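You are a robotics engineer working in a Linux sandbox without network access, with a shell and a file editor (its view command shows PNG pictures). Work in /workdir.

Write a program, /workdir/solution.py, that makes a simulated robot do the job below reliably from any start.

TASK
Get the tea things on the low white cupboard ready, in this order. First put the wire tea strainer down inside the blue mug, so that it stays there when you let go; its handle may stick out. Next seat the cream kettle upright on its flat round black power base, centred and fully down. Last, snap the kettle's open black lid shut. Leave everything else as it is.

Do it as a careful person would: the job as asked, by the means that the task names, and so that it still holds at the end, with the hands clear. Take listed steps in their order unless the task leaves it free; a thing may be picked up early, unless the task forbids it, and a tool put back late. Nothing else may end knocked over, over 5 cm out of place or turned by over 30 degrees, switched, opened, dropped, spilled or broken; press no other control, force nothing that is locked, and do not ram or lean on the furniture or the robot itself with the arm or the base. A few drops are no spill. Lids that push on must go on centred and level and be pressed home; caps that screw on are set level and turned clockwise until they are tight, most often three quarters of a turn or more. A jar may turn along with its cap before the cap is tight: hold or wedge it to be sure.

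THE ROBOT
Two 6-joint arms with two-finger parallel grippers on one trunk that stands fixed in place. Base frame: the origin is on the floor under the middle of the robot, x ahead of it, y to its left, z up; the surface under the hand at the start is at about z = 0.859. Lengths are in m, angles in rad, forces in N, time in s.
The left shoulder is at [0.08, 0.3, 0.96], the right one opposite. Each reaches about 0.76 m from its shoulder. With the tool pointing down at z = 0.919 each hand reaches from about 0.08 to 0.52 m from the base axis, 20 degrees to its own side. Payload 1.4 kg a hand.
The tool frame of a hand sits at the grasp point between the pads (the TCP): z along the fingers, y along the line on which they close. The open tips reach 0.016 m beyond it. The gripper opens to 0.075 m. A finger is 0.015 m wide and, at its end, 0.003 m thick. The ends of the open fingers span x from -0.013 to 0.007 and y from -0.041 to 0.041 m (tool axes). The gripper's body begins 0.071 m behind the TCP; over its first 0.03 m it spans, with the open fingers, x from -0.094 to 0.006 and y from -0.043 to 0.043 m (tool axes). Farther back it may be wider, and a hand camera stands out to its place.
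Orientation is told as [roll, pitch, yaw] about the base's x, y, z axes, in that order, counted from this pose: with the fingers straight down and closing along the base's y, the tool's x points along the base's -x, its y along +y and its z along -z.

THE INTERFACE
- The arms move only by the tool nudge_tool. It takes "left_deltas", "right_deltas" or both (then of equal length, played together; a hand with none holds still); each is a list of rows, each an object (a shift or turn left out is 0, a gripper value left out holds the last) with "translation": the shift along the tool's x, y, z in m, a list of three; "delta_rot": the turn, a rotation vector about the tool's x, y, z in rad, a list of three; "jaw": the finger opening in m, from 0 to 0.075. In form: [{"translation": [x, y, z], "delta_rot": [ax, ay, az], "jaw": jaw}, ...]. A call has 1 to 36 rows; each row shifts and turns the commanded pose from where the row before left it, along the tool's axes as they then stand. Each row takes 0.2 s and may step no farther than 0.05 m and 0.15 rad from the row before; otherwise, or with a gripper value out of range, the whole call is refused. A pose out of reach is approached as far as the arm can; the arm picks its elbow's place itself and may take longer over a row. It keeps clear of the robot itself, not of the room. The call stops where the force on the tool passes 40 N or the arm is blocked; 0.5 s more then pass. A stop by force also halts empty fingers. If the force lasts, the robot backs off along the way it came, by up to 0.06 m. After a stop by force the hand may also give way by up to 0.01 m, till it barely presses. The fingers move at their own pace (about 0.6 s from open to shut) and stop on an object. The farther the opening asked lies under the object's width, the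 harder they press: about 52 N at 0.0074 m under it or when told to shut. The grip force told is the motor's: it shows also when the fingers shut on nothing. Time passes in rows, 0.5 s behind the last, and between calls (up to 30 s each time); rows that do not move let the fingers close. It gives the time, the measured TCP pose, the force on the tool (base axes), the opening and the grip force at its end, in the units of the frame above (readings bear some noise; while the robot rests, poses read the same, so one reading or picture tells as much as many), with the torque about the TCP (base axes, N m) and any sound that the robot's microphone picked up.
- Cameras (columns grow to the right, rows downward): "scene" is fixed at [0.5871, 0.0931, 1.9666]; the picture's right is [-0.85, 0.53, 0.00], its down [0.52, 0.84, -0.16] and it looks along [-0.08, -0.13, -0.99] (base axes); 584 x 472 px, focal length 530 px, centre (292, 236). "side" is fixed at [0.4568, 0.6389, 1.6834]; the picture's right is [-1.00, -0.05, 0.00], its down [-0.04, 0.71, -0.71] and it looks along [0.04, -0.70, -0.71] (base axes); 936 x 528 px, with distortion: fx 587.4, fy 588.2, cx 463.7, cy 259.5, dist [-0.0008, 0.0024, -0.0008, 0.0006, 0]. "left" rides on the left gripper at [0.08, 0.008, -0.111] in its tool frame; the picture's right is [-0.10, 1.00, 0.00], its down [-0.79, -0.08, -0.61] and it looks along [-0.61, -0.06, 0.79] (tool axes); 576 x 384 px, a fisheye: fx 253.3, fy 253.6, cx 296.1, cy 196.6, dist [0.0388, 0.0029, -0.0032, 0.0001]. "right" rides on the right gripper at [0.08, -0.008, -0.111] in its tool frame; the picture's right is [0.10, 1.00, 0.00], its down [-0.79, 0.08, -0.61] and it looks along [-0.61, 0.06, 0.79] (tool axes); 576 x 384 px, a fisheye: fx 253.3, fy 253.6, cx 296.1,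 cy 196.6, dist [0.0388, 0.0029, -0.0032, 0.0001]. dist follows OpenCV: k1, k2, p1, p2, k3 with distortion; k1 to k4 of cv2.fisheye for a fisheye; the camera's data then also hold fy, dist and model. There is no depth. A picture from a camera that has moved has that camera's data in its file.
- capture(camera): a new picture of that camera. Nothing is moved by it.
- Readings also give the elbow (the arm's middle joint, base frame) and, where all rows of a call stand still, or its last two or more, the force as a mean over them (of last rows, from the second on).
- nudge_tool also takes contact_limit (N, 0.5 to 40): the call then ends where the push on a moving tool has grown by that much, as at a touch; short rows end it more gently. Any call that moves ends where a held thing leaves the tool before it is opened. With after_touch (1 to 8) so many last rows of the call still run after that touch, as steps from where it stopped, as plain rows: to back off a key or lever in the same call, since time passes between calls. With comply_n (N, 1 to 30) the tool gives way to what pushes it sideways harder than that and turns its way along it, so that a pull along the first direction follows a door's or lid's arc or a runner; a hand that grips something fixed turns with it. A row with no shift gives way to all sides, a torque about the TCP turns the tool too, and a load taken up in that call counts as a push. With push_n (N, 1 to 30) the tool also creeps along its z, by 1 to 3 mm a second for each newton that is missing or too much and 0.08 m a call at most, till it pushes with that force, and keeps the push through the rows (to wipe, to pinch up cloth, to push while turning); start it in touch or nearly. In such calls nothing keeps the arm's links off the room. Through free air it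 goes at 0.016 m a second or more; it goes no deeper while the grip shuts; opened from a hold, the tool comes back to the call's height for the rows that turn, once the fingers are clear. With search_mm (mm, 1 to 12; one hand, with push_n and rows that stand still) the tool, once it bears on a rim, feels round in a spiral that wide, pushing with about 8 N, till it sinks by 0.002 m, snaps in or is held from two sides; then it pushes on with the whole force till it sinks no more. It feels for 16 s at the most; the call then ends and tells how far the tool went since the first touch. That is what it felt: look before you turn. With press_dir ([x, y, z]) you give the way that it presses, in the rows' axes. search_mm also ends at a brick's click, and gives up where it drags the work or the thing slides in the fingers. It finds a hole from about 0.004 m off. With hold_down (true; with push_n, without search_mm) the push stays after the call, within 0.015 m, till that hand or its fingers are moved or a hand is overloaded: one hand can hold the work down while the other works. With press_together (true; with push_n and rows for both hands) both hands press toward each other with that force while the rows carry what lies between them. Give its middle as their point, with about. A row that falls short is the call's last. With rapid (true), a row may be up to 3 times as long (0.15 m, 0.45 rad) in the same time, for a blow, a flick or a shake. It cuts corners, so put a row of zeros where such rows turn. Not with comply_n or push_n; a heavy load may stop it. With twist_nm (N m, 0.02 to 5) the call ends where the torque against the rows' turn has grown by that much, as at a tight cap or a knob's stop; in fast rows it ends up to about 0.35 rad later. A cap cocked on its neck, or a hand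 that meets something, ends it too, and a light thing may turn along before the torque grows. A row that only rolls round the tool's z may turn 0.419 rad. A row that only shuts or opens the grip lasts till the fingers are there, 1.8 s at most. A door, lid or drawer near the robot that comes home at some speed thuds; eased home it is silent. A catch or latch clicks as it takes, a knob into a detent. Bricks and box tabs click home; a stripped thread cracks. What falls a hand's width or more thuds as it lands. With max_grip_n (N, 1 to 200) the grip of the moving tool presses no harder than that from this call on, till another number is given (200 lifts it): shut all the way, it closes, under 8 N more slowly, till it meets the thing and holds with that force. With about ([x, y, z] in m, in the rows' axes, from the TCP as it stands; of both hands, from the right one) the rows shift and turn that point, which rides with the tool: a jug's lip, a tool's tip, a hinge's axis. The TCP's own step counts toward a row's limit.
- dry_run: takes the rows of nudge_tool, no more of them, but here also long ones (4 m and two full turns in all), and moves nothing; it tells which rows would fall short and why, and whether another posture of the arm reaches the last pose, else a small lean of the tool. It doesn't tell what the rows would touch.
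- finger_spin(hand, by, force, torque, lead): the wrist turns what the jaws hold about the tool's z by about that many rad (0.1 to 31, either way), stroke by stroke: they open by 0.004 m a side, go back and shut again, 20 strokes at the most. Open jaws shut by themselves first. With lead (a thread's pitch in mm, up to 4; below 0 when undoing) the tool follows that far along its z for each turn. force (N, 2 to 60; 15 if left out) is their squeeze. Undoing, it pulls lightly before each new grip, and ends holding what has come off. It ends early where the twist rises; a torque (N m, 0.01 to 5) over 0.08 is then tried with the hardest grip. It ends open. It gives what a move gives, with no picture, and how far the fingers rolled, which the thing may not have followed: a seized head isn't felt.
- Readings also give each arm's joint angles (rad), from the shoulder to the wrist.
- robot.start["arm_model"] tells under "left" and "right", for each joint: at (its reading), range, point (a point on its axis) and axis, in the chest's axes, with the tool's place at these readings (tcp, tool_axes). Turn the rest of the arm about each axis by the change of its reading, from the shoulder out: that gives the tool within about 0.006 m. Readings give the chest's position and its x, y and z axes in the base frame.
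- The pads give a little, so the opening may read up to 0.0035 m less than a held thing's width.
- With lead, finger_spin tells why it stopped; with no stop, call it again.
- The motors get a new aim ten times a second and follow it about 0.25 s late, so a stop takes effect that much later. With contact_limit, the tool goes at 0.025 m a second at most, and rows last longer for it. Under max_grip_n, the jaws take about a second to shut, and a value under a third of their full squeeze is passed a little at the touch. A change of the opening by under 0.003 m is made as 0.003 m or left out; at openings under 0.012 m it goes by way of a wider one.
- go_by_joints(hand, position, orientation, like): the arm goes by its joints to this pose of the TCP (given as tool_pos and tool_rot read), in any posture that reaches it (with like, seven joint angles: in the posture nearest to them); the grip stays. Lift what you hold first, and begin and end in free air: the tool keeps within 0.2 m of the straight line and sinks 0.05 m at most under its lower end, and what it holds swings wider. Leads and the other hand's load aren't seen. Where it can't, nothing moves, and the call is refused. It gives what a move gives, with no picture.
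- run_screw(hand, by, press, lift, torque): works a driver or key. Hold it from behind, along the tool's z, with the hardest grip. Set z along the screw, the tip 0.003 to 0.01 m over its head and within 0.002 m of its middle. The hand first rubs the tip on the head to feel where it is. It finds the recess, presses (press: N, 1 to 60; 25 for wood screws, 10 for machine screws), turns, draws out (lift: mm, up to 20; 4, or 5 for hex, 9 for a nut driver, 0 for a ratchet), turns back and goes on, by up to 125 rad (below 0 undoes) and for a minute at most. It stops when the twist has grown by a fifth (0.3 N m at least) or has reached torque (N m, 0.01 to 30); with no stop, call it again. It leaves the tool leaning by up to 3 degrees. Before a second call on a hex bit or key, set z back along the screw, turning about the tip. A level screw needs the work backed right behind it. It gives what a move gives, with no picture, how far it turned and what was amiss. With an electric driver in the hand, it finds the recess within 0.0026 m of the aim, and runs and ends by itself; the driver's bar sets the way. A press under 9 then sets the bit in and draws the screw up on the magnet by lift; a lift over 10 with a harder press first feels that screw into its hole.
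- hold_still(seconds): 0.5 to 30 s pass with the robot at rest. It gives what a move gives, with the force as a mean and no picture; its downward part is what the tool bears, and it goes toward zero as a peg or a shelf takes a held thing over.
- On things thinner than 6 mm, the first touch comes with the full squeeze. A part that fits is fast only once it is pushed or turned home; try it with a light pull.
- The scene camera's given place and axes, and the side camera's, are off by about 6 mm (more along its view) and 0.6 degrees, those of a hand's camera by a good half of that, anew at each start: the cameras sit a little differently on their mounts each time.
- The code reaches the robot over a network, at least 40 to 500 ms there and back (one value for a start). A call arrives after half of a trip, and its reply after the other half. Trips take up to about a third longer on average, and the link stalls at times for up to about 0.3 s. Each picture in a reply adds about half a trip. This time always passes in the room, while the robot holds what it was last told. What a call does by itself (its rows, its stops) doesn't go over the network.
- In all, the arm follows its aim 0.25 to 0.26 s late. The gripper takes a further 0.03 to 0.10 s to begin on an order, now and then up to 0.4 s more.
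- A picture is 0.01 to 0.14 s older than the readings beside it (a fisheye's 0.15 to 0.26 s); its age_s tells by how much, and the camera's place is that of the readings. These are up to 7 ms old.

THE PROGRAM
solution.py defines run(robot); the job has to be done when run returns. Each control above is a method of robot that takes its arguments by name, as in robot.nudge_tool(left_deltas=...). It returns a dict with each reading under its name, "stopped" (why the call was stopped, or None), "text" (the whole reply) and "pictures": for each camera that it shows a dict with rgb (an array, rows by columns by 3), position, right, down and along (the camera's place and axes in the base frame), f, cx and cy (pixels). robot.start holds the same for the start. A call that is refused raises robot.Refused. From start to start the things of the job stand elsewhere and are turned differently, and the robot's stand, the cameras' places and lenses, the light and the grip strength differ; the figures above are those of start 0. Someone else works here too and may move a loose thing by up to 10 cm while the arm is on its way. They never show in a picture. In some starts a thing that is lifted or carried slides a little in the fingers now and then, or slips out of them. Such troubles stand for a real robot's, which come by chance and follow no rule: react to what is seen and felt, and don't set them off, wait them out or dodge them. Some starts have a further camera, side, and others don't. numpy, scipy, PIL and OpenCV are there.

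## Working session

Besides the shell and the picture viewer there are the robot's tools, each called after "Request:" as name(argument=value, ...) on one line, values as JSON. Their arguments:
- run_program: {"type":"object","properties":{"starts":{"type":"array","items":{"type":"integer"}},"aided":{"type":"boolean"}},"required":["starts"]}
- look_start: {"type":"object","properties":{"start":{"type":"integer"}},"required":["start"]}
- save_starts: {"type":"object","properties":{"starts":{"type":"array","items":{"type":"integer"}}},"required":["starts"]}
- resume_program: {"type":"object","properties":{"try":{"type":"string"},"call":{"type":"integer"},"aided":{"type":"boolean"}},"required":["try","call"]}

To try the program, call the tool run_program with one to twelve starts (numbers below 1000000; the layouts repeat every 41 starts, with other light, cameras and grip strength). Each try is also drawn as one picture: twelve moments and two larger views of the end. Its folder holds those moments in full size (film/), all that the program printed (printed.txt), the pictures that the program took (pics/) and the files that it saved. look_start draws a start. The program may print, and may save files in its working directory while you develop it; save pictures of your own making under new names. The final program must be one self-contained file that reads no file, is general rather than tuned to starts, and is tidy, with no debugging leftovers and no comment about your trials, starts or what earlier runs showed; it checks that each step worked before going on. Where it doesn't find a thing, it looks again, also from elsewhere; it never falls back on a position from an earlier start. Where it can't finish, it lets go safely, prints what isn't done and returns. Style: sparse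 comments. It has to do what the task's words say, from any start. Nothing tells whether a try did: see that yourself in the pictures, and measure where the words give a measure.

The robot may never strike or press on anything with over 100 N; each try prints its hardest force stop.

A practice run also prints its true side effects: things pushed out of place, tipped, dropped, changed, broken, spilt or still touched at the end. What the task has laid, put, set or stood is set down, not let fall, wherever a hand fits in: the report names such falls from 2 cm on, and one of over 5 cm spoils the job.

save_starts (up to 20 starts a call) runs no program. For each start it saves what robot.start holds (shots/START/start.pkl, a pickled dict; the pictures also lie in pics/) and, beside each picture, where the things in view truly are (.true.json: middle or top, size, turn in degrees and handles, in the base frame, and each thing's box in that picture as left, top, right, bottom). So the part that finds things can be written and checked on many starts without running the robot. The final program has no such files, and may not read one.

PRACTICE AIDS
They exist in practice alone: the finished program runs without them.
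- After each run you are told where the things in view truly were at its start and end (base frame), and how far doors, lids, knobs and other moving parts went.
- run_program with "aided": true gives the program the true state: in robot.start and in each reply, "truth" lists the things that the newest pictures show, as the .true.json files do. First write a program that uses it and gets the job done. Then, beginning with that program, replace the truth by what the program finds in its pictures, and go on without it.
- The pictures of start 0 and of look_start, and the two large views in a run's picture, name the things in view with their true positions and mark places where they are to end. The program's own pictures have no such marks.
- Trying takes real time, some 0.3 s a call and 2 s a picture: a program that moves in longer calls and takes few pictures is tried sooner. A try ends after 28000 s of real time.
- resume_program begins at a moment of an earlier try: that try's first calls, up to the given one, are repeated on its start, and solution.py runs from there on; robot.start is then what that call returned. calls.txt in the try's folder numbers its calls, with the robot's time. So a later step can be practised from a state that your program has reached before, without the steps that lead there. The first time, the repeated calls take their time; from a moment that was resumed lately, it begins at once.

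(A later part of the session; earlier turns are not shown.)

```bash
cd /workdir; cat src/e_sight.py
```

```text
# ---------------------------------------------------------------- where everything is

THINGS = ("kettle", "mug", "base", "strainer", "blender")
BLOCKS = ("scene", "left joints", "right joints", "left mount", "right mount", "wobble") + THINGS
BLOCK = {name: slice(6 * i, 6 * i + 6) for i, name in enumerate(BLOCKS)}
DOUBT = {"scene": [0.005, 0.005, 0.009, 0.008, 0.008, 0.008],
         "joints": [0.012, 0.03, 0.04, 0.045, 0.03, 0.05],
         "mount": [0.003, 0.003, 0.005, 0.005, 0.005, 0.005],
         "wobble": [0.0012, 0.0012, 0.0012, 0.004, 0.004, 0.004],
         "kettle": [0.008, 0.008, 0.0004, 0.002, 0.002, 0.08],
         "mug": [0.008, 0.008, 0.0004, 0.002, 0.002, 0.2],
         "base": [0.008, 0.008, 0.0005, 0.003, 0.003, 0.001],
         "strainer": [0.008, 0.008, 0.002, 0.04, 0.02, 0.08],
         "blender": [0.012, 0.012, 0.0004, 0.002, 0.002, 0.004]}
AGREES = {"kettle": 0.42, "mug": 0.28, "base": 0.5, "strainer": 0.5, "blender": 0.45}
LYING = pose([0, 0, 0.033], turn(-0.235 * Y_AXIS))
LIES = [LYING, pose([0, 0, 0.003], turn(np.pi * X_AXIS))]
LIES += [pose([0, 0, 0.0335], turn(-0.185 * Y_AXIS) @ turn(roll * X_AXIS)) for roll in (1.3, -1.3)]
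PROPPED = [pose(0.089 * np.sin(lean) * UP, turn(lean * axis)) for lean in (0.12, 0.24) for axis in circle(1, 0, 8)[0]]
BOWL = circle(0.017, -0.017, 8)[0]
ALL_ROUND = np.arange(-np.pi, np.pi, 0.05)
SEARCH_X, SEARCH_Y = (0.28, 0.86), (-0.56, 0.46)


def small_pose(v):
    return pose(v[..., :3], turn(v[..., 3:]))


def pose_change(A, B):
    D = np.linalg.inv(A) @ B
    return np.concatenate([D[..., :3, 3], turn_of(D[..., :3, :3])], -1)


def yaw_of(T):
    return np.arctan2(T[1, 0], T[0, 0])


def tilt_of(T):
    return np.arccos(np.clip(T[2, 2], -1, 1))


def strainer_in_mug(M, yaw, tilt, side):
    """Poses of the strainer, bowl down, just over the mug's floor; the handle leans along yaw."""
    c, s, side = np.cos(tilt)[..., None], np.sin(tilt)[..., None], np.asarray(side)[..., None]
    x, z = -UP * c - heading(yaw) * s, (UP * s - heading(yaw) * c) * side
    position = M[:3, 3] + UP * (MUG_FLOOR + 0.002 + 0.046 * c) - 0.002 * side * heading(yaw)
    return pose(position, np.stack([x, np.cross(z, x), z], -1))


def strainer_on_rim(M, yaw, tilt):
    """Poses of a strainer that has caught on the mug's rim."""
    c, s = np.cos(tilt)[..., None], np.sin(tilt)[..., None]
    x, z = -UP * c - heading(yaw) * s, UP * s - heading(yaw) * c
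    rim = M[:3, 3] + UP * (MUG_HEIGHT + 0.002) + 0.036 * heading(yaw)
    return pose(rim + x * np.maximum(0.072 / s - 0.047, 0.034), np.stack([x, np.cross(z, x), z], -1))


def kettle_at_rest(flat, base):
    """How a kettle rests at these places: on the cupboard, on the base, or leaning off its rim."""
    away = (flat - base)[..., :3, 3] * [1, 1, 0]
    d = np.linalg.norm(away, axis=-1, keepdims=True)
    lean = np.arcsin(0.023 / np.maximum(d - 0.0115, 0.05)) * (d > 0.085) * (d < 0.166)
    height = np.where(d > 0.085, 0.078 * np.sin(lean), np.where(d < 0.007, SEAT, 0.021))
    return pose(flat[..., :3, 3] + UP * height, turn(np.cross(UP, unit(away)) * lean) @ flat[..., :3, :3])


class Sight:
    """One Kalman filter over the cameras' mounts, the joints' offsets and the poses of the things."""

    def __init__(self):
        self.rng = np.random.default_rng(0)
        self.value = {name: np.zeros(6) if "joints" in name else np.eye(4) for name in BLOCKS if name not in THINGS}
        self.cov = np.diag(np.concatenate([DOUBT[name.split()[-1]] for name in BLOCKS]) ** 2)
        self.holder = {}
        self.joints, self.jaw = {}, {}
        self.lid = LID_OPEN

    def read(self, reply):
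        for hand in SIDE:
            self.joints[hand] = inverse(hand, read_pose(reply, hand))[0]
            self.jaw[hand] = reply[hand + "_gripper_width"]

    def posture(self, hand):
        return self.joints[hand] + self.value[hand + " joints"]

    def tool(self, hand):
        return forward(hand, self.posture(hand))[0]

    def where(self, name):
        return self.tool(self.holder[name]) @ self.value[name] if name in self.holder else self.value[name]

    def loosen(self, name, doubt, pivot=(0, 0, 0)):
        link = np.eye(6)
        link[:3, 3:] = np.cross(pivot, np.eye(3)).T
        self.cov[BLOCK[name], BLOCK[name]] += link @ np.diag(np.square(doubt)) @ link.T

    def put(self, name, T, doubt=None, holder=None):
        self.value[name] = T
        self.holder.pop(name, None)
        if holder:
            self.holder[name] = holder
        self.cov[BLOCK[name]], self.cov[:, BLOCK[name]] = 0, 0
        self.loosen(name, DOUBT[name] if doubt is None else doubt)

    def hand_over(self, name, holder, doubt):
        """From now on the thing rides with that hand, or with none."""
        T = self.where(name)
        self.put(name, np.linalg.inv(self.tool(holder)) @ T if holder else T, doubt, holder)

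    def forget(self, name):
        self.value.pop(name, None)
        self.holder.pop(name, None)

    def state(self):
        return dict(self.value), self.cov.copy()

    def restore(self, state):
        self.value, self.cov = dict(state[0]), state[1].copy()

    def frames(self, camera, picture, x):
        """Poses of the camera, the tools and the things for changes x of the state."""
        def block(name):
            return self.value[name] @ small_pose(x[..., BLOCK[name]])

        poses = {h: forward(h, self.posture(h) + x[..., BLOCK[h + " joints"]])[0] for h in SIDE}
        if camera in SIDE:
            poses[camera] = poses[camera] @ block("wobble")
            poses["camera"] = poses[camera] @ picture.pose @ block(camera + " mount")
        else:
            poses["camera"] = picture.pose @ block("scene")
        for name in THINGS:
            if name in self.value:
                poses[name] = poses[self.holder[name]] @ block(name) if name in self.holder else block(name)
        return poses

    def now(self, camera, picture):
        return self.frames(camera, picture, np.zeros(len(self.cov)))

    def prepare(self, camera, picture):
        """Ties a hand's picture to its tool and masks the robot."""
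        if camera in SIDE:
            picture.pose = np.linalg.inv(forward(camera, self.joints[camera])[0]) @ picture.pose
        poses = self.now(camera, picture)
        seen_from = np.linalg.inv(poses["camera"])
        for hand in SIDE:
            if hand == camera:
                for hull in gripper_hulls(self.jaw[hand]):
                    picture.cover(place(seen_from @ poses[hand], hull), 4)
            else:
                centres, radii = robot_balls(hand, self.posture(hand), self.jaw[hand])
                picture.cover_balls(place(seen_from, centres), radii + 0.002)

    def unhidden(self, picture, poses, points, name):
        """Which points on a thing the camera sees."""
        eye = poses["camera"][:3, 3]
        keep = picture.free[picture.cell(picture.pixels(place(np.linalg.inv(poses["camera"]), points)))] > 0
        far = np.linalg.norm(eye - points, axis=1, keepdims=True)
        rays = points[:, None] + ((eye - points) / far)[:, None] * np.minimum(np.arange(0.012, 0.42, 0.011), far)[..., None]
        for part in ("kettle", "kettle handle", "kettle lid", "mug", "blender") + ("strainer",) * ("strainer" in self.holder):
            owner = part.split()[0]
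            if owner not in poses or (part == "kettle lid" and self.lid < 1) or (owner == name != "kettle"):
                continue
            gap = from_part(part, (rays - poses[owner][:3, 3]) @ poses[owner][:3, :3]).min(1)
            keep &= gap > (-0.007 if owner == name else 0.001)
        if name == "strainer" and name not in self.holder and "blender" in poses:
            # The cupboard's front edge looks like a wire, and so does the ring of a lying strainer from its own level.
            S = poses[name]
            keep &= not picture.fisheye or S[2, 3] > TABLE + 0.042 or abs(unit(eye - S[:3, 3]) @ S[:3, 2]) > 0.33
            behind = eye[0] + (points[:, 0] - eye[0]) * (eye[2] - TABLE) / np.maximum(eye[2] - points[:, 2], 1e-3)
            keep &= np.abs(behind - poses["blender"][0, 3] - CUPBOARD_FRONT) > 0.006
        return keep

    def in_view(self, picture, poses, name):
        """The part of a thing's outline that nothing hides, and what share of it that is."""
        T = poses[name]
        on_base = "base" in poses and np.linalg.norm((T - poses["base"])[:2, 3]) < 0.012
        table = outline(name, spot(np.linalg.inv(T), poses["camera"][:3, 3]), self.lid, on_base)
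        keep = self.unhidden(picture, poses, place(T, table[:, :3]), name)
        return table[keep], keep.mean()

    def agreement(self, picture, poses, name):
        """Share of the visible outline that lies on edges, and the share that is visible."""
        table, share = self.in_view(picture, poses, name)
        if len(table) < 8:
            return 0.0, 0.0
        uv, normal = picture.project(np.linalg.inv(poses["camera"]) @ poses[name], table)
        offset, clear = picture.nearest_edges(uv, normal, table[:, 9], 2)
        return float(np.mean(clear * (np.abs(offset) < (1.8 if picture.fisheye else 1.2)))), share

    def rough_fit(self, camera, picture, names):
        """The change of state that brings the outlines near to the edges, by sampling."""
        poses = self.now(camera, picture)
        tables = {name: self.in_view(picture, poses, name)[0] for name in names}
        tables = {name: table[::1 + len(table) // 70] for name, table in tables.items() if len(table) >= 8}
        values, vectors = np.linalg.eigh(self.cov)
        root = vectors * np.sqrt(np.maximum(values, 0))
        best = np.zeros((1, len(root)))
        for width, spread, count in ((1.2, 6, 1500), (0.5, 4, 900), (0.25, 2, 700), (0.12, 1, 500)) if tables else ():
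            draws = best[self.rng.integers(len(best), size=count)] + width * self.rng.normal(size=(count, len(root))) @ root.T
            draws = np.vstack([best, draws, np.zeros(len(root))])
            poses = self.frames(camera, picture, draws)
            seen_from = np.linalg.inv(poses["camera"])
            merit = sum(len(t) * picture.support(seen_from @ poses[name], t, spread) for name, t in tables.items())
            best = draws[np.argsort(-merit)[:8]]
        return best[0]

    def fit(self, camera, picture, names, x):
        """Iterated Kalman update from the change x; gives the new change and covariance."""
        n = len(x)
        prior = np.linalg.inv(self.cov + 1e-12 * np.eye(n))
        information = prior
        for reach in (5, 4, 3, 3, 2, 2) if picture.fisheye else (3, 3, 2, 2, 1.5):
            probes = self.frames(camera, picture, x + 1e-5 * np.vstack([np.zeros(n), np.eye(n)]))
            poses = {name: T[0] for name, T in probes.items()}
            information, pull = prior.copy(), -prior @ x
            for name in names:
                table = self.in_view(picture, poses, name)[0]
                if len(table) < 8:
                    continue
                seen = np.linalg.inv(probes["camera"]) @ probes[name]
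                link = pose_change(seen[0], seen[1:]).T / 1e-5
                uv, normal = picture.project(seen[0], table)
                offset, clear = picture.nearest_edges(uv, normal, table[:, 9], reach)
                weight = clear / (1 + (2.5 * offset / reach) ** 2)
                nudged = picture.pixels(place(seen[0] @ small_pose(1e-5 * np.eye(6)), table[:, :3]))
                J = ((nudged - uv) * normal).sum(-1).T / 1e-5
                H = J.T @ (J * weight[:, None])
                # The shapes are known to about half a millimetre, however many points agree.
                trust = np.linalg.inv(np.eye(6) + H @ np.diag(np.square([4e-4] * 3 + [3e-3] * 3)))
                information += link.T @ trust @ H @ link
                pull += link.T @ trust @ J.T @ (weight * offset)
            x = x + np.linalg.solve(information, pull)
        cov = np.linalg.inv(information)
        return x, (cov + cov.T) / 2

    def best_fit(self, camera, picture, names):
        """Merit, change of state, covariance and verdict of the best of a few fits."""
        fits, tries = [], 4 if self.holder.get("strainer") == camera else 1
        for start in [np.zeros(len(self.cov))] + [self.rough_fit(camera, picture, names) for _ in range(tries)]:
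            x, cov = self.fit(camera, picture, names, start)
            poses = self.frames(camera, picture, x)
            verdict = {name: self.agreement(picture, poses, name) for name in names}
            surprise = x @ np.linalg.solve(self.cov + 1e-12 * np.eye(len(x)), x)
            merit = sum((good - AGREES[name]) * share for name, (good, share) in verdict.items())
            fits.append((merit - 0.002 * surprise, x, cov, verdict))
        return max(fits, key=lambda f: f[0])

    def update(self, camera, picture, names, lid_may_drop=False):
        """Takes in a picture; tells for each thing how well it agrees and how much of it is in view."""
        names = [name for name in names if name in self.value]
        best = self.best_fit(camera, picture, names)
        if lid_may_drop and "kettle" in names and best[3]["kettle"][0] < 0.72:
            lid, self.lid = self.lid, LID_AJAR if self.lid > 0.5 else LID_OPEN
            flipped = self.best_fit(camera, picture, names)
            if flipped[3]["kettle"][0] > max(best[3]["kettle"][0] + 0.1, 0.55):
                best = flipped
            else:
                self.lid = lid
        _, x, self.cov, verdict = best
        self.apply(x)
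        return verdict

    def apply(self, x):
        for name in self.value:
            change = x[BLOCK[name]]
            self.value[name] = self.value[name] + change if "joints" in name else self.value[name] @ small_pose(change)
        self.put("wobble", np.eye(4))

    def lid_is_up(self, camera, picture):
        poses = self.now(camera, picture)
        K = np.linalg.inv(poses["camera"]) @ poses["kettle"]
        return picture.support(K[None], lid_outline(np.linalg.inv(K)[:3, 3], LID_OPEN), 1, 0.5)[0] > 0.5

    def bowl_merit(self, picture, poses, S):
        """The strainer's bowl has to show as mesh, all the more edge-on, and to lie on a free spot of the cupboard."""
        mesh = picture.mesh_share(place(np.linalg.inv(poses["camera"]) @ S, BOWL))
        free = S[..., 0, 3] > poses["blender"][0, 3] + CUPBOARD_FRONT if "blender" in poses else True
        for name in {"kettle", "mug", "blender"}.intersection(poses):
            free &= from_part(name, spot(np.linalg.inv(poses[name]) @ S, BOWL.mean(0))) > 0.005
        return free * np.where(np.abs(S[..., 2, 2]) > 0.7, 0.4 + 0.7 * mesh, mesh)

    def merit(self, picture, poses, name, T):
        table, share = self.in_view(picture, {**poses, name: T}, name)
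        if len(table) < 8:
            return 0.25
        seen = np.linalg.inv(poses["camera"]) @ T
        good = (self.agreement(picture, {**poses, name: T}, name)[0] + picture.support(seen[None], table, 2)[0]) / 2
        if name == "base" or (name == "blender" and not picture.fisheye):
            good *= 0.4 + 0.6 * picture.dark_share(place(seen, circle(0.05, SEAT if name == "base" else 0.356)[0]))
        if name == "strainer":
            good *= self.bowl_merit(picture, poses, T)
        return good * share + 0.25 * (1 - share)

    def polish(self, picture, poses, name, lie, flat, spin):
        """Shifts and turns a thing on the cupboard until its outline lies best."""
        seen_from = np.linalg.inv(poses["camera"])
        for width, spread in ((1.0, 2), (0.4, 1), (0.15, 1)):
            table = self.in_view(picture, {**poses, name: lie(flat)}, name)[0]
            if len(table) < 8:
                break
            d = self.rng.normal(size=(200, 3)) * width * [0.005, 0.005, spin]
            draws = pose(flat[:3, 3] + d * [1, 1, 0], turn(d[:, 2:] * UP) @ flat[:3, :3])
            flat = draws[picture.support(seen_from @ lie(draws), table, spread).argmax()]
        return lie(flat)

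    def find_mug_handle(self, picture, poses, T):
        eye, seen_from = poses["camera"][:3, 3], np.linalg.inv(poses["camera"])
        draws = T @ pose(np.zeros(3), turn(ALL_ROUND[:, None] * UP))
        merits = []
        for draw in draws:
            table = mug_handle_outline(spot(np.linalg.inv(draw), eye))
            merits.append(len(table) and len(table) * (picture.support((seen_from @ draw)[None], table, 1, 0.35)[0] - 0.35))
        return draws[np.argmax(merits)]

    def search(self, camera, picture, name, lie):
        """Merit and pose of the best place for a thing; lie turns places on the cupboard into its poses."""
        poses = self.now(camera, picture)
        seen_from, eye = np.linalg.inv(poses["camera"]), poses["camera"][:3, 3]
        turns = [0.0] if name in ("base", "blender") else np.arange(-np.pi, np.pi, np.pi / (6 if name == "mug" else 18))
        step, cell = 0.008, 0.2 if len(turns) > 1 else 0.064
        found = []
        for x0 in np.arange(*SEARCH_X, cell):
            for y0 in np.arange(*SEARCH_Y, cell):
                grid = np.mgrid[x0:min(x0 + cell, SEARCH_X[1]):step, y0:min(y0 + cell, SEARCH_Y[1]):step, 0:1].reshape(3, -1).T
                for yaw in turns:
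                    flats = shifted(standing(0, 0, yaw), grid)
                    table = outline(name, spot(np.linalg.inv(lie(standing(*grid.mean(0)[:2], yaw))), eye), self.lid)
                    if name == "blender":
                        table = table[table[:, 9] == DARK]
                    merit = picture.support(seen_from @ lie(flats), table[::1 + len(table) // 45], 3)
                    if name == "strainer":
                        merit *= self.bowl_merit(picture, poses, lie(flats))
                    found.append((merit.max(), flats[merit.argmax()]))
        found.sort(key=lambda f: -f[0])
        best, tried = (0.0, None), []
        for _, flat in found:
            if any(np.abs(pose_change(flat, other) / ([0.03] * 3 + [0.5] * 3)).max() < 1 for other in tried):
                continue
            tried.append(flat)
            T = self.polish(picture, poses, name, lie, flat, 0.09 * (len(turns) > 1))
            best = max(best, (self.merit(picture, poses, name, T), T), key=lambda b: b[0])
            if len(tried) >= 10:
                break
        if name == "mug" and best[1] is not None:
            T = self.find_mug_handle(picture, poses, best[1])
            best = self.merit(picture, poses, name, T), T
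        return best

    def search_kettle(self, camera, picture):
        """As search, for a kettle that may stand on its base and whose lid may have dropped."""
        found = []
        for self.lid in (LID_OPEN, LID_AJAR):
            found.append((*self.search(camera, picture, "kettle", lambda T: kettle_at_rest(T, self.value["base"])), self.lid))
        merit, T, self.lid = max(found, key=lambda f: f[0])
        return merit, T

    def match_handle(self, views, draws):
        """Merit and pose of the strainer, near one of the draws, whose two wires show best in all these pictures."""
        handle = np.vstack(strainer_outline(UP)[1:])
        cameras = [(picture, np.linalg.inv(self.now(camera, picture)["camera"])) for camera, picture in views.items()]
        for spread, width in ((3, 1.0), (2, 0.6), (1, 0.3), (1, 0.0)):
            merits = np.array([picture.support(seen_from @ draws, handle[(handle[:, 0] < -0.05) & (side * handle[:, 1] > 0)], spread)
                               for picture, seen_from in cameras for side in (1, -1)])
            merits = np.exp(np.log(merits + 0.02).mean(0))
            best = draws[np.argsort(-merits)[:12]]
            steps = width * self.rng.normal(size=(720, 6)) * [0.003, 0.002, 0.002, 0.15, 0.025, 0.025]
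            draws = np.vstack([best, np.repeat(best, 60, 0) @ small_pose(steps)])
        return merits.max(), best[0]

    def search_strainer(self, camera, picture):
        """As search, for a strainer that may lie any way up."""
        return max((self.search(camera, picture, "strainer", lambda T: T @ lie) for lie in LIES), key=lambda f: f[0])

    def choose_lie(self, camera, picture, eye, name, lies, doubt=None):
        """From eye, far above, a thing looks the same in all these lies; a near view tells which it is."""
        T, fits = self.value[name], []
        for lie in lies:
            x, y, _ = T[:3, 3] + (eye - T[:3, 3]) * (TABLE + lie[2, 3] - T[2, 3]) / (eye[2] - T[2, 3])
            self.put(name, standing(x, y, yaw_of(T)) @ lie, doubt)
            fits.append((self.best_fit(camera, picture, THINGS)[0], self.value[name]))
        self.put(name, max(fits, key=lambda f: f[0])[1], doubt)

    def mesh_in_mouth(self, camera, picture):
        """The share of the mug's mouth that shows the mesh's speckle; nan if the mouth is hidden."""
        poses = self.now(camera, picture)
        mouth = place(poses["mug"], np.vstack([circle(r, 0.09, int(3000 * r))[0] for r in np.arange(0.004, 0.029, 0.003)]))
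        mouth = mouth[self.unhidden(picture, poses, mouth, "mug")]
        return picture.mesh_share(place(np.linalg.inv(poses["camera"]), mouth)) if len(mouth) >= 150 else np.nan

    def cord_across_base(self, picture):
        """Whether an even ridge of light or shade runs across the base's dish in the view from above."""
        poses = self.now("scene", picture)
        grid = np.stack(np.meshgrid(*[np.arange(-100, 100)] * 2, [25]), -1).reshape(-1, 3) / 1000
        points, seen = place(poses["base"], grid), np.hypot(grid[:, 0], grid[:, 1]) < 0.068
        seen[seen] = self.unhidden(picture, poses, points[seen], "base")
        uv = picture.pixels(place(np.linalg.inv(poses["camera"]), points)).reshape(200, 200, 2)
        dish = cv2.remap(picture.light, uv.astype(np.float32), None, cv2.INTER_LINEAR)
        angle, offset, shift, bend = (v[:, None] for v in combinations(np.arange(0, np.pi, 0.06), np.arange(-45, 46, 1.5),
                                                                       [-20, 0, 20], [-0.007, 0, 0.007]))
        along = np.linspace(-28, 28, 24)

        def read(layer, aside):
            at = np.complex64((shift + along + 1j * (offset + aside + bend * along**2)) * np.exp(1j * angle) + 100 + 100j)
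            return cv2.remap(layer, at.real.copy(), at.imag.copy(), cv2.INTER_LINEAR)

        ridge = read(dish, 5) + read(dish, -5) - 2 * read(dish, 0)
        ridge = ridge[read(np.float32(seen).reshape(200, 200), 0).min(1) > 0.99]
        return bool(np.any(np.abs(ridge.mean(1)) > 1.55 * (ridge.std(1) + 0.06)))
```

```bash
cd /workdir; cat src/i_kettle.py src/j_lid.py src/k_job.py src/z_run.py
```

```text
# ---------------------------------------------------------------- the kettle

KETTLE_CENTRE = (0.005, 0.0, 0.08)
KETTLE_BALLS = np.array([(0, 0, 0.07, 0.078), (0, 0, 0.15, 0.068), (-0.065, 0, 0.185, 0.014), (0.055, -0.095, 0.024, 0.018)]
                        + [(0.056, y, z, 0.03) for y, z in ((0.035, 0.26), (-0.035, 0.26), (0, 0.295))]
                        + [(x, y, 0.02, 0.03) for x, y, _ in circle(0.05, 0, 10)[0]])
HANDLE_JAW = 0.046
WHOLE_KETTLE = ("kettle", "kettle handle", "kettle lid")
CARRY_HEIGHT = 0.043


def handle_grip(dip, height=0.124):
    """The tool in the kettle's frame: the fingers take the handle's upright and their tips prop the wall."""
    axes = tool_axes(np.pi, dip)
    return pose([np.interp(height, [0.08, 0.19], [0.0686, 0.0554]), 0, height] - axes @ [-0.008, 0, 0.016], axes)


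def way_in(grip):
    """How far back from a grip the fingertips are clear of the handle."""
    return (grip[:3, 3] - [0.1225, 0, grip[2, 3]]) @ grip[:3, 2] + 0.045


def upright(K, height):
    return shifted(standing(K[0, 3], K[1, 3], yaw_of(K)), UP * height)


def hops(*poses):
    return np.concatenate([between(A, B, 0.04, 0.15) for A, B in zip(poses, poses[1:])])


class KettleJob(StrainerJob):
    fouled = False  # The cord lies across the base or props it up.

    def on_base(self, yaw, height=0.0):
        B = self.sight.where("base")
        return B @ pose(UP * (SEAT + height), turn(np.asarray(yaw - yaw_of(B))[..., None] * UP))

    def rate_carry(self, hand, held, kettles):
        load = balls_in_tool(held, KETTLE_BALLS)
        return self.ease(hand, kettles @ np.linalg.inv(held), 0.025, load=load, touch=("table", "base"), skip=WHOLE_KETTLE)

    def plan_seat(self, hand, held):
        """Merit of the best turn for the kettle on its base, and that turn."""
        away = self.sight.where("base")[:3, 3] - arm_root(hand)
        turns = np.arange(-0.9, 0.91, 0.1)
        yaws = np.arctan2(away[1], away[0]) + np.pi + turns
        merit = np.minimum(*(self.rate_carry(hand, held, self.on_base(yaws, height)) for height in (0.0, 0.02)))
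        back = backed(self.on_base(yaws) @ np.linalg.inv(held), 0.075)
        merit = np.minimum(merit, self.ease(hand, back, HANDLE_JAW, skip=WHOLE_KETTLE))
        merit -= 0.3 * np.abs(turns)
        return merit.max(), yaws[merit.argmax()]

    def plan_handle(self, K):
        """Merit, hand and grip of the best hold for carrying a kettle that stands at K."""
        best = (-1.0, None, None)
        for hand in SIDE:
            self.furnish(hand).things["kettle"] = K
            for dip in (0.56, 0.48, 0.4):
                grip = handle_grip(dip)
                merit = self.ease(hand, backed(K @ grip, np.array([[0.0], [0.075]])), HANDLE_JAW, 0.008, skip=WHOLE_KETTLE[:2]).min()
                merit = min(merit, self.plan_seat(hand, np.linalg.inv(grip))[0]) - 1.5 * (0.56 - dip)
                best = max(best, (merit, hand, grip), key=lambda b: b[0])
        return best

    def plan_turn(self):
        """Hand, grip and way for turning the kettle on the cupboard, by its handle, which is taken from the side."""
        K, best = self.sight.where("kettle"), (-9.0, None)
        skews, dips, heights = combinations(np.arange(-0.3, 0.41, 0.1), np.arange(0.1, 0.7, 0.1), [0.1, 0.125])
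        for hand, side in SIDE.items():
            grips = pose(0.1225 * X_AXIS + UP * heights[:, None], tool_axes(side * (skews - np.pi / 2), dips))
            angles = np.arange(0, min(side * (np.pi - yaw_of(K)) % (2 * np.pi), 2.5), 0.15)[:, None]
            for shift in [np.zeros(3), *circle(0.025, 0, 8)[0]]:
                room = self.furnish(hand)
                kettles = shifted(K @ pose(np.zeros(3), turn(side * angles * UP)), shift * np.minimum(angles / 0.6, 1))
                gaps = (room.distance(place(kettles, KETTLE_BALLS[:, :3]), ("table", *WHOLE_KETTLE)) - KETTLE_BALLS[:, 3]).min(1)
                gaps = np.minimum(gaps - min(gaps[0] - 0.005, 0), kettles[:, 0, 3] - room.front - 0.075)
                ease = []
                for room.things["kettle"] in kettles:
                    tools = room.things["kettle"] @ grips
                    ease.append(self.ease(hand, np.stack([tools, backed(tools, 0.045)]), HANDLE_JAW, 0.008, skip=("kettle handle",)))
                on_way, clear_of = np.moveaxis(ease, 1, 0)
                ease = np.minimum(np.minimum.accumulate(np.minimum(on_way, gaps[:, None] / 0.01)), np.minimum(clear_of, clear_of[0]))
                merit = np.where((ease > 0.15) & (angles > 0.3), np.minimum(ease, 0.8) + 0.5 * angles, -99) - 4 * np.linalg.norm(shift)
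                step, i = np.unravel_index(merit.argmax(), merit.shape)
                merit = merit[step, i] + max(self.plan_handle(kettles[step])[0], 0)
                best = max(best, (merit, (hand, grips[i], kettles[1:step + 1])), key=lambda b: b[0])
        if best[1] is None:
            raise Trouble("the kettle's handle is out of reach")
        return best[1]

    def plan_carry(self, hand, start, goal):
        self.furnish(hand)
        held, middle, best = self.sight.value["kettle"], shifted(goal, (start - goal)[:3, 3] / 2), (-9.0, None)
        for width in np.linspace(0, 1, 60):
            d = self.rng.normal(size=3) * width
            via = middle @ pose(0.07 * d * [1, 1, 0], turn(UP * (0.3 * d[2] + wrap(yaw_of(start) - yaw_of(goal)) / 2)))
            path = hops(start, via, goal) if width else hops(start, goal)
            merit = self.rate_carry(hand, held, path)
            best = max(best, (0.7 * merit.min() + 0.3 * merit.mean() - 0.02 * len(path), path), key=lambda b: b[0])
        return best[1]

    def take_handle(self, hand, grip):
        sight = self.sight

        def tool_at(distance):
            return backed(sight.where("kettle") @ grip, distance)

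        self.go_home(other(hand))
        self.furnish(hand)
        near = way_in(grip)
        far = max(near + 0.035, near, key=lambda distance: min(self.ease(hand, tool_at(distance)[None], HANDLE_JAW)[0], 0.5))
        self.travel(hand, tool_at(far), HANDLE_JAW)
        self.look(hand, "kettle")
        self.settle(hand, tool_at(near), 0.002)
        self.look(hand, "kettle")
        self.handled.add("kettle")
        self.slide(hand, tool_at(0.007))
        self.settle(hand, tool_at(0.0), tries=2)
        self.grip(hand, 0.0)
        sight.loosen("kettle", [0.002, 0.002, 0.001, 0.01, 0.01, 0.03])
        self.look(hand)
        sight.hand_over("kettle", hand, [0.001] * 3 + [0.01] * 3)
        self.load[hand] = balls_in_tool(sight.value["kettle"], KETTLE_BALLS)
        self.weight, self.bias, self.hold = 0.0, np.zeros(6), sight.jaw[hand]
        if "kettle" in self.doubted or not 0.014 < sight.jaw[hand] < 0.027:
            raise Lost("the kettle's handle isn't in the fingers")

    def aim_past(self, hand, K):
        """Aims the joints past the kettle's pose K by as much as they give under its weight and their friction."""
        sight = self.sight
        held, slack = sight.value["kettle"], SLACK + self.weight * SLACK_PER_NEWTON
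        q = inverse(hand, K @ np.linalg.inv(held))[0] - sight.value[hand + " joints"]
        way = np.clip((q - sight.joints[hand]) / 0.003, -1, 1)
        return self.command(hand, q + self.weight * sag(hand, q, spot(held, KETTLE_CENTRE)) + self.bias + 0.85 * slack * way)

    def bear(self, hand, K, hanging=True):
        """Takes the kettle toward K; while it hangs free, the joints' lag tells its weight."""
        sight = self.sight
        before = sight.joints[hand]
        stopped = self.aim_past(hand, K)
        if stopped or abs(sight.jaw[hand] - self.hold) > 0.002:
            self.doubted.add("kettle")
            raise Lost(f"the kettle can't be carried on: {stopped or 'it has slipped in the fingers'}")
        if hanging:
            give = sag(hand, sight.joints[hand], spot(sight.value["kettle"], KETTLE_CENTRE))
            moved, slack = sight.joints[hand] - before, SLACK + self.weight * SLACK_PER_NEWTON
            rest = self.lag(hand) - self.weight * give - self.bias
            rest -= np.where(np.abs(moved) > 0.002, slack * np.sign(moved), np.clip(rest, -slack, slack))
            more = (rest * give / slack**2).sum() / (give**2 / slack**2).sum()
            more = np.clip(more, -0.5, 0.5)
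            self.weight += more
            self.bias = np.clip(self.bias + 0.7 * (rest - more * give), -0.025, 0.025)

    def check_kettle(self, hand, *needed):
        sight = self.sight
        sight.loosen("kettle", [0.001, 0.001, 0.002, 0.02, 0.04, 0.02], (0.11, 0, 0.16))
        sight.loosen(hand + " joints", [0.003, 0.006, 0.006, 0.006, 0.005, 0.005])
        self.look(hand, "kettle", *needed)

    def lift_kettle(self, hand):
        sight = self.sight
        K = sight.where("kettle")
        goal = upright(K, K[2, 3] - TABLE + 0.022)
        for self.weight in (3.5, 7.0):
            self.bear(hand, shifted(K, 0.001 * self.weight * UP), hanging=False)
        for self.weight in np.arange(9.0, 16.0, 1.0):
            self.bear(hand, goal, hanging=False)
            self.check_kettle(hand)
            K = sight.where("kettle")
            if K[2, 3] - 0.078 * np.sin(tilt_of(K)) > goal[2, 3] - 0.014:
                return
        raise Lost("the kettle doesn't come up")

    def seating(self):
        """How far the kettle is off the middle of its base, how far above its seat, and how much it leans."""
        K = np.linalg.inv(self.sight.where("base")) @ self.sight.where("kettle")
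        return np.linalg.norm(K[:2, 3]), K[2, 3] - SEAT, tilt_of(K)

    def kettle_is_seated(self, lenience):
        """A kettle that has caught on the base's rim stands some millimetres high or leans by a few degrees."""
        off, above, lean = self.seating()
        down = above < 0.013 if self.fouled else max(above, 0) / 0.0033 + lean / 0.043 < 1.25 + 0.45 * lenience
        return off < 0.003 * (1 + lenience + self.fouled) and down and not self.doubted & {"kettle", "base"}

    def base_from_above(self):
        poses = self.sight.now("scene", self.last["scene"])
        return (np.linalg.inv(poses["camera"]) @ poses["base"])[:2, 3]

    def base_has_moved(self):
        return "base" in self.doubted or np.linalg.norm(self.base_from_above() - self.base_was) > 0.018

    def size_up_base(self, hand):
        """A base that has shifted may have ridden up on its cord; a near view tells how it leans."""
        sight = self.sight
        away = sight.where("base")[:3, 3] - arm_root(hand)
        near = backed(pose(sight.where("base")[:3, 3], tool_axes(np.arctan2(away[1], away[0]), 0.7)), 0.3)
        self.travel(hand, self.vantage(hand, near, "base"))
        picture = self.picture(hand)
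        sight.choose_lie(hand, picture, self.last["scene"].pose[:3, 3], "base", [np.eye(4), *PROPPED],
                         [0.008, 0.008, 0.004, 0.05, 0.05, 0.001])
        self.take_in(hand, picture)
        if tilt_of(sight.where("base")) > 0.08:
            self.fouled = True
        else:
            sight.put("base", upright(sight.where("base"), 0.0))
        self.go_home(hand)
        self.look("scene", "base")
        self.base_was = self.base_from_above()

    def expect_base_to_give(self):
        """A propped base tips about half way back over its low edge under the kettle."""
        B = self.sight.where("base")
        edge = B[:3, 3] + 0.089 * unit(B[:3, 2] * [1, 1, 0])
        give = turn(np.cross(B[:3, 2], UP) / 2)
        self.sight.put("base", pose(edge + give @ (B[:3, 3] - edge), give @ B[:3, :3]), [0.003, 0.003, 0.004, 0.04, 0.04, 0.001])
        self.watched.discard("base")

    def carry(self, hand, goal, outward):
        sight = self.sight
        height = CARRY_HEIGHT + 0.034 * self.fouled
        self.bear(hand, upright(sight.where("kettle"), height))
        self.check_kettle(hand)
        path = self.plan_carry(hand, upright(sight.where("kettle"), height), upright(goal, height))
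        # A short first step turns the joints' friction round while the kettle is still in the clear.
        for K in [between(upright(sight.where("kettle"), height), path[0], 0.015)[0], *path]:
            self.bear(hand, K)
            self.check_kettle(hand)
            self.look("scene")
            if outward and self.base_has_moved():
                raise Lost("the base has moved")
            if outward and np.linalg.norm((sight.where("kettle") - K)[:2, 3]) > 0.018:
                raise Lost("something is in the kettle's way")

    def seat_error(self):
        B = self.sight.where("base")
        return B[:3, :2] @ spot(np.linalg.inv(B), self.sight.where("kettle")[:3, 3])[:2]

    def lower_on_base(self, hand):
        """Centres the kettle just over its seat and lets it down; a miss is allowed for the next time."""
        yaw, allowance = yaw_of(self.sight.where("kettle")), np.zeros(3)
        hover, propped = 0.028 if self.fouled else 0.01, tilt_of(self.sight.where("base")) > 0.15
        if propped:
            self.expect_base_to_give()
        for K in between(self.sight.where("kettle"), self.on_base(yaw, hover), 0.025, 0.08)[:-1]:
            self.bear(hand, K)
        for attempt in range(4):
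            for _ in range(4):
                self.bear(hand, shifted(self.on_base(yaw, hover), allowance))
                self.check_kettle(hand, "base")
                self.look("scene")
                miss = np.linalg.norm(self.seat_error() - allowance)
                if miss < 0.0025:
                    break
            if miss > 0.008:
                raise Lost("the kettle can't be centred over the base")
            weight = self.weight
            for height in np.linspace(hover - 0.008, 0.002, round(hover / 0.01)):
                self.bear(hand, shifted(self.on_base(yaw, height), allowance), hanging=False)
            self.weight = 0.65 * weight
            self.bear(hand, shifted(self.on_base(yaw), allowance), hanging=False)
            self.check_kettle(hand, "base")
            self.look("scene")
            if attempt == 3 or propped or self.kettle_is_seated(0.0):
                return
            allowance -= 0.5 * np.clip(self.seat_error(), -0.005, 0.005)
            self.weight = weight
            self.bear(hand, self.on_base(yaw, hover + 0.008), hanging=False)

    def bring_to_base(self, hand):
        sight = self.sight
        origin = sight.where("kettle")
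        self.look("scene")
        if self.base_has_moved():
            raise Lost("the base has moved")
        self.lift_kettle(hand)
        try:
            if self.seating()[0] > 0.015:
                self.furnish(hand)
                self.carry(hand, self.on_base(self.plan_seat(hand, sight.value["kettle"])[1]), outward=True)
            self.lower_on_base(hand)
        except Lost:
            if "kettle" not in self.doubted:
                self.carry(hand, origin, outward=False)
            raise
        finally:
            self.watched.add("base")

    def turn_kettle(self, hand, kettles):
        for part in np.array_split(kettles, 1 + len(kettles) // 5):
            stopped = self.slide(hand, *part @ np.linalg.inv(self.sight.value["kettle"]))
            if stopped:
                raise Lost(f"the kettle doesn't turn: {stopped}")
            self.sight.loosen("kettle", [0.002, 0.002, 0.002, 0.02, 0.02, 0.1], (0.1225, 0, 0.11))
            self.check_kettle(hand)

    def set_kettle_down(self, hand):
        """Lets the kettle down where it is, hands its weight over and draws back."""
        sight = self.sight
        K, flex = sight.where("kettle"), self.weight * FLEX_PER_NEWTON
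        if not self.kettle_is_seated(1.0):
            K = kettle_at_rest(upright(K, 0.0), sight.where("base"))
        way_down = [(T, 1.0) for T in between(sight.where("kettle"), K, 0.018, 0.1)[:-1]]
        for T, share in way_down + [(K, 0.85), (K, 0.55), (K, 0.0)]:
            self.weight, self.bias = share * self.weight, share * self.bias
            if sight.jaw[hand] > 0.012:
                self.aim_past(hand, T)
        self.command(hand, sight.joints[hand])
        back = way_in(np.linalg.inv(sight.value["kettle"])) + 0.005
        self.let_go(hand, "kettle", HANDLE_JAW)
        sight.value[hand + " joints"] = sight.value[hand + " joints"] - flex
        sight.loosen(hand + " joints", [0.003, 0.008, 0.008, 0.008, 0.005, 0.005])
        sight.loosen("kettle", [0.002, 0.002, 0.004, 0.02, 0.02, 0.02])
        self.slide(hand, backed(self.tool(hand), back))
        self.look(hand)
        self.look("scene")

    def put_kettle_on_base(self):
        sight, hand = self.sight, None
        self.find("base")
        self.base_was, self.fouled = self.base_from_above(), sight.cord_across_base(self.last["scene"])
        for attempt in range(8):
            try:
                self.find("kettle", "base", "mug", "blender")
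                if self.kettle_is_seated(0.1 + 0.15 * attempt):
                    if self.fouled:
                        print("The base's cord is in the way, so the kettle may not sit level and fully down.")
                    return
                if hand and self.base_has_moved():
                    self.size_up_base(hand)
                merit, hand, grip = self.plan_handle(sight.where("kettle"))
                if merit < 0.1:
                    hand, grip, way_round = self.plan_turn()
                try:
                    self.take_handle(hand, grip)
                    if merit < 0.1:
                        self.turn_kettle(hand, way_round)
                    else:
                        self.bring_to_base(hand)
                finally:
                    if "kettle" in sight.holder:
                        self.set_kettle_down(hand)
            except Lost as reason:
                print(f"Trying again: {reason}.")
        raise Trouble("the kettle isn't seated on its base")
# ---------------------------------------------------------------- the lid

LID_JAW = 0.045
TIPS = np.array([0.003, 0.0, 0.015])
LID_FALLS = 1.0


def lid_touch(K, angle, reach, axes, gap=0.0):
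    """Tool poses with a fingertip on either side of the knob, reach from the hinge and gap over the lid."""
    L = K @ lid_pose(angle)
    return pose(spot(L, [0.06, 0, 0.007 + gap]) - np.asarray(reach)[..., None] * L[:3, 0] - axes @ TIPS, axes)


class LidJob(KettleJob):
    def plan_touch(self, *angles):
        """The best hand, reach and tool axes for touching the lid at these angles."""
        K, best = self.sight.where("kettle"), (-9.0, None)
        turns, dips, reach = combinations(np.arange(-0.9, 0.91, 0.1), np.arange(0.0, 0.9, 0.07), [0.052, 0.062, 0.072, 0.083])
        axes = tool_axes(yaw_of(K) + np.pi + turns, dips)
        tools = np.stack([lid_touch(K, angle, reach, axes, gap) for angle in angles for gap in (0.0, 0.03)])
        for hand in SIDE:
            self.furnish(hand)
            ease = self.ease(hand, tools, LID_JAW, 0.015, touch=("kettle",), skip=("kettle lid",)).min(0)
            merit = ease * (1 + np.minimum(dips, 0.3) + 0.2 * dips + 20 * (reach - 0.075) - 0.2 * np.abs(turns))
            merit = np.where(ease > 0.1, merit - 0.3 * np.abs(inverse(hand, tools[0])[0][:, 4:]).sum(1), -9)
            i = merit.argmax()
            best = max(best, (merit[i], (hand, reach[i], axes[i])), key=lambda b: b[0])
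        if best[1] is None:
            raise Trouble("the kettle's lid is out of reach")
        return best[1]

    def tip_lid(self):
        """Pushes the lid over until it drops onto its catch."""
        hand, reach, axes = self.plan_touch(LID_OPEN, LID_FALLS)

        def tool_at(angle, gap=0.0):
            return lid_touch(self.sight.where("kettle"), angle, reach, axes, gap)

        self.go_home(other(hand))
        self.travel(hand, tool_at(LID_OPEN, 0.03), LID_JAW)
        for end in (LID_FALLS, 0.75, 0.5, None):
            self.look(hand)
            if not self.sight.lid_is_up(hand, self.last[hand]):
                self.room.lid_open, self.sight.lid = False, LID_AJAR
                return
            if end:
                self.slide(hand, *map(tool_at, np.linspace(LID_OPEN, end, 4)), step=0.008)
                self.slide(hand, tool_at(LID_OPEN, 0.03))
        raise Trouble("the kettle's lid doesn't come down")

    def press_lid(self):
        """Bears down on the lid, harder step by step, until its catch clicks."""
        sight = self.sight
        hand, reach, axes = self.plan_touch(LID_AJAR)

        def tool_at(gap):
            return lid_touch(sight.where("kettle"), LID_AJAR, reach, axes, gap)

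        self.go_home(other(hand))
        self.travel(hand, tool_at(0.03), LID_JAW)
        self.look(hand)
        self.settle(hand, tool_at(0.008), 0.002, TIPS)
        self.slide(hand, tool_at(0.0))
        q = inverse(hand, tool_at(-0.005))[0] - sight.value[hand + " joints"]
        for force in (2, 5, 8, 11, 14, 17, 19, 21, 23):
            if self.clicks:
                break
            stopped = self.command(hand, q - force * sag(hand, q, TIPS))
            if stopped or np.linalg.norm((spot(self.tool(hand), TIPS) - spot(tool_at(0.0), TIPS))[:2]) > 0.012:
                break
        for force in np.linspace(0, force, 1 + force // 7, endpoint=False)[::-1]:
            self.command(hand, q - force * sag(hand, q, TIPS))
        self.slide(hand, tool_at(0.035))
        self.look(hand)

    def shut_lid(self):
        self.clicks = 0
        for _ in range(4):
            try:
                self.find("kettle")
                if self.room.lid_open:
                    self.tip_lid()
                self.press_lid()
                if self.clicks:
                    return
            except Lost as reason:
                print(f"Trying again: {reason}.")
        raise Trouble("the lid's catch hasn't clicked")
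# ---------------------------------------------------------------- the whole job


class Job(LidJob):
    def get_ready(self):
        self.seek("scene")
        for hand in SIDE:
            self.slide(hand, shifted(self.tool(hand), 0.07 * UP), step=0.03)
            self.go_home(hand)
        self.seek("scene")

    def stand_clear(self):
        """Sets down whatever is still held and takes the hands away."""
        for hand in SIDE:
            for clear_up in (self.empty_hand, self.go_home):
                try:
                    clear_up(hand)
                except (Trouble, self.robot.Refused) as reason:
                    print(f"While clearing the {hand} hand: {reason}.")

    def empty_hand(self, hand):
        if self.sight.holder.get("kettle") == hand:
            self.set_kettle_down(hand)
        if self.sight.holder.get("strainer") == hand:
            self.lay_strainer(hand)

    def check_result(self):
        self.stand_clear()
        self.look("scene")
        self.find("kettle", "base", "mug")
        if self.sight.mesh_in_mouth("scene", self.last["scene"]) < MESH_SHOWS:
            raise Trouble("the strainer doesn't show in the mug any more")
        if not self.kettle_is_seated(1.4):
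            raise Trouble("the kettle doesn't look seated any more")
def run(robot):
    job = Job(robot)
    steps = [("looking round", job.get_ready), ("strainer in the mug", job.put_strainer_in_mug),
             ("kettle on its base", job.put_kettle_on_base), ("lid shut", job.shut_lid), ("last check", job.check_result)]
    try:
        while steps:
            steps[0][1]()
            print(f"Done: {steps.pop(0)[0]}.")
    except (Trouble, robot.Refused) as reason:
        job.stand_clear()
        print(f"Stopped: {reason}. Not done: {', '.join(name for name, _ in steps)}.")
```

```bash
cd /workdir; cat dev/exp19.py; cat dev/devlib.py | head -120; cat dev/build.sh; ls runs* 2>/dev/null | tail -3; ls
```

```text
_mh=Sight.match_handle
def _m(self,views,draws):
    m,T=_mh(self,views,draws); print('  note match',round(m,2),'yaw',round(yaw_of(T)*57.3),'tilt',round(tilt_of(T)*57.3),[round(float(self.mesh_in_mouth(c,p)),2) for c,p in views.items()]); return m,T
Sight.match_handle=_m
def truth(B,tag):
    th={t['name']+('T' if 'top' in t else ''):t for t in B.robot.capture(camera='scene').get('truth',[])}
    t=th.get('tea strainer'); m=th.get('mugT')
    if t and m: print('  note TRUE',tag,(np.array(t['centre'])-m['top']+[0,0,0.007]).round(3),t.get('yaw'),t.get('tilt'))
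    else: print('  note TRUE',tag,'unseen')
_low=StrainerJob.lower_into_mug; DROPS=[1]
def _l(self,hand,down):
    if not DROPS[0]: return _low(self,hand,down)
    DROPS[0]-=1; rng=np.random.default_rng(int(abs(self.sight.value['mug'][0,3])*1e6))
    if MODE=='mug': self.slide(hand,shifted(down,np.r_[rng.normal(size=2)*0.012,rng.uniform(0.1,0.13)]))
    else:
        for k in range(50):
            T=shifted(down,0.13*UP+rng.uniform(0.3,0.8)*(self.picked_at-down)[:3,3]*[1,1,0]+rng.normal(size=3)*[0.025,0.025,0])
            if self.ease(hand,T[None],0.035,skip=('strainer',),load=self.load[hand])[0]>0.4: break
        self.travel(hand,T)
    self.grip(hand,0.03); self.robot.hold_still(seconds=1); self.grip(hand,0.0); raise Lost('staged drop')
StrainerJob.lower_into_mug=_l
_in=StrainerJob.strainer_is_in
def _i(self):
    r=_in(self); truth(self,f'judged {r}'); return r
StrainerJob.strainer_is_in=_i
_fs=StrainerJob.fetch_strainer; _N=[0]
def _f(self):
    _N[0]+=1
    if _N[0]>8: raise Trouble('enough')
    _fs(self)
StrainerJob.fetch_strainer=_f
_fi=Watcher.find; _M=[0]
def _fd(self,*n):
    try: _fi(self,*n)
    except Lost:
        _M[0]+=1
        if _M[0]>1: raise Trouble('not found twice')
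        raise
Watcher.find=_fd
def run(robot):
    B=Job(robot)
    try: B.get_ready(); B.put_strainer_in_mug(); print('DONE')
    except Trouble as e: print('TROUBLE',e)
    pad()
MODE='path'

import pickle,sys,time
sys.path.insert(0,'/workdir/dev')
from common import things_to_truth
np.set_printoptions(precision=3,suppress=True,linewidth=200)
COUNT=[0]; LOG=[]
def draw(sight,camera,pic,tag=''):
    im=(255*(pic.data['rgb']/255.)**0.7).astype('u1'); poses=sight.now(camera,pic)
    for n in THINGS:
        if n not in poses: continue
        t=sight.in_view(pic,poses,n)[0]
        if len(t)<2: continue
        uv,nn=pic.project(np.linalg.inv(poses['camera'])@poses[n],t); d,q=pic.nearest_edges(uv,nn,t[:,9],2)
        for u,dd,qq in zip(uv,d,q): cv2.circle(im,tuple(np.round(u).astype(int)),1,(0,255,0) if qq>0.3 and abs(dd)<1.3 else (255,0,0),-1)
    im=im[::-1,::-1].copy() if pic.fisheye else im
    cv2.putText(im,f'{COUNT[0]} {tag}',(5,20),0,0.6,(255,255,0),2); cv2.imwrite(f'v{COUNT[0]:02d}.jpg',im[...,::-1])
def caller():
    f=sys._getframe(2)
    while f.f_code.co_name in ('look','take_in','check_strainer','check_kettle','_ti','seek','check_'): f=f.f_back
    return f.f_code.co_name
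def seat(B):
    if 'kettle' in B.sight.value and 'base' in B.sight.value and hasattr(B,'seating'):
        o,a,l=B.seating()
        if o<0.02: return [f'seat {o*1e3:.1f} {a*1e3:.1f} {l*57.3:.1f}']
    return []
_take_in=Watcher.take_in
def _ti(self,camera,pic):
    pre=(self.sight.state(),dict(self.sight.holder),dict(self.sight.joints),dict(self.sight.jaw),self.sight.lid,set(self.doubted))
    _take_in(self,camera,pic); COUNT[0]+=1; tag=caller(); draw(self.sight,camera,pic,tag)
    pickle.dump((camera,pic.data,pre),open(f'p{COUNT[0]:02d}.pkl','wb'))
    if not(camera=='scene' and tag=='carry' and not self.doubted) and tag!='get_ready' or (self.doubted and COUNT[0]>1): print(COUNT[0],f"t{self.reply['t']:.0f}",camera[0],tag[:14],' '.join(f'{n[:2]}{g*100:.0f}/{s*10:.0f}' for n,(g,s) in self.verdict.items() if s>0.05 and (g<AGREES[n]+0.12 or n in self.sight.holder or (n=='base' and s<0.6))),*(['DOUBT',*self.doubted] if self.doubted else []),*[f'j{self.sight.jaw[h]*1e3:.1f} in{(self.sight.value[n][:3,3]*1e3).round().astype(int)}'+(f' z{(self.sight.where(n)[2,3]-TABLE)*1e3:.0f} W{self.weight:.1f}' if n=='kettle' else '') for n,h in self.sight.holder.items()],*seat(self))
Watcher.take_in=_ti
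def tell(B,*names,camera='scene'):
    for t in B.robot.capture(camera=camera).get('truth',[]):
        if t['name'] in names and 'top' not in t: print('   TRUE',t['name'],t.get('centre'),'yaw',t.get('yaw'),'tilt',t.get('tilt'),t.get('foot_top_z'),t.get('now') or '')
_take=Arms.take
def _tk(self,r):
    _take(self,r)
    extra=[l for l in r.get('text','').split('\n') if l and not l.startswith(('t:','left_','right_','chest','truth','stops so far','left joints','right joints','taken'))]
    if r.get('stopped') or extra: print('  !!',(' | '.join(extra) or r.get('stopped'))[:110 if 'out of reach' not in r.get('text','') else 400],*([self.reply[h+'_joint angles'] for h in SIDE] if 'out of reach' in r.get('text','') else []))
Arms.take=_tk
def pad(): print(' '*3000+'.')

def resume(cls,robot,run):
    st,aim,way,fitted,joints=pickle.load(open(f'/workdir/runs/{run}/state.pkl','rb'))[:5]
    r=dict(robot.start); 
    class R:
        Refused=robot.Refused
        def __getattr__(s,k): return getattr(robot,k)
    R.start=robot.hold_still(seconds=0.5); B=cls(R()); B.sight.restore(st); B.aim,B.way,B.fitted=aim,way,fitted
    B.doubted=set(); B.handled={'kettle'}; return B
def lid_truth(B):
    th=B.robot.capture(camera='scene').get('truth',[])
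    return [(t.get('now') if t['name']!='kettle' else (t['centre'],t['yaw'],t['tilt'])) for t in th if t['name'] in('kettle lid','kettle')]

_pick=StrainerJob.pick_strainer
def _pk(self,hand,way): print('   pinch',hand,*([] if way[0] is HANDLE else ['part',way[0][:2,3]]),np.round(way[1:],2)); return _pick(self,hand,way)
StrainerJob.pick_strainer=_pk
_cmd=Arms.command
def _cm(self,hand,q):
    r=_cmd(self,hand,q); f=sys._getframe(1)
    if f.f_code.co_name=='press_lid' and 'click' in self.reply['text']: print('   latch at',f.f_locals['force'],'reach',f.f_locals['reach'])
    return r
Arms.command=_cm
def take_over(robot,run,k,handled=('strainer',)):
    camera,data,pre=pickle.load(open(f'/workdir/runs/{run}/p{k:02d}.pkl','rb'))
    class R:
        Refused=robot.Refused
        def __getattr__(s,k): return getattr(robot,k)
    R.start=robot.hold_still(seconds=0.5); B=Job(R()); S=B.sight; S.restore(pre[0]); S.holder=pre[1]; S.lid=pre[4]; B.doubted=set(pre[5]); B.handled=set(handled)
    for h in SIDE: B.command(h,S.joints[h])
    return B
#!/bin/bash
# usage: build.sh [experiment file]
cd /workdir
if [ -n "$1" ]; then cat src/[a-z]_*.py dev/devlib.py "$1" > solution.py; else python - <<'P'
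import glob
open('/workdir/solution.py','w').write('\n\n'.join(open(f).read().strip('\n')+'\n' for f in sorted(glob.glob('/workdir/src/[a-z]_*.py'))))
P
fi
python -m py_compile solution.py
061_start20
061_start21
061_start9
__pycache__
dev
keep
pics
runs
shots
solution.py
src
start0
```

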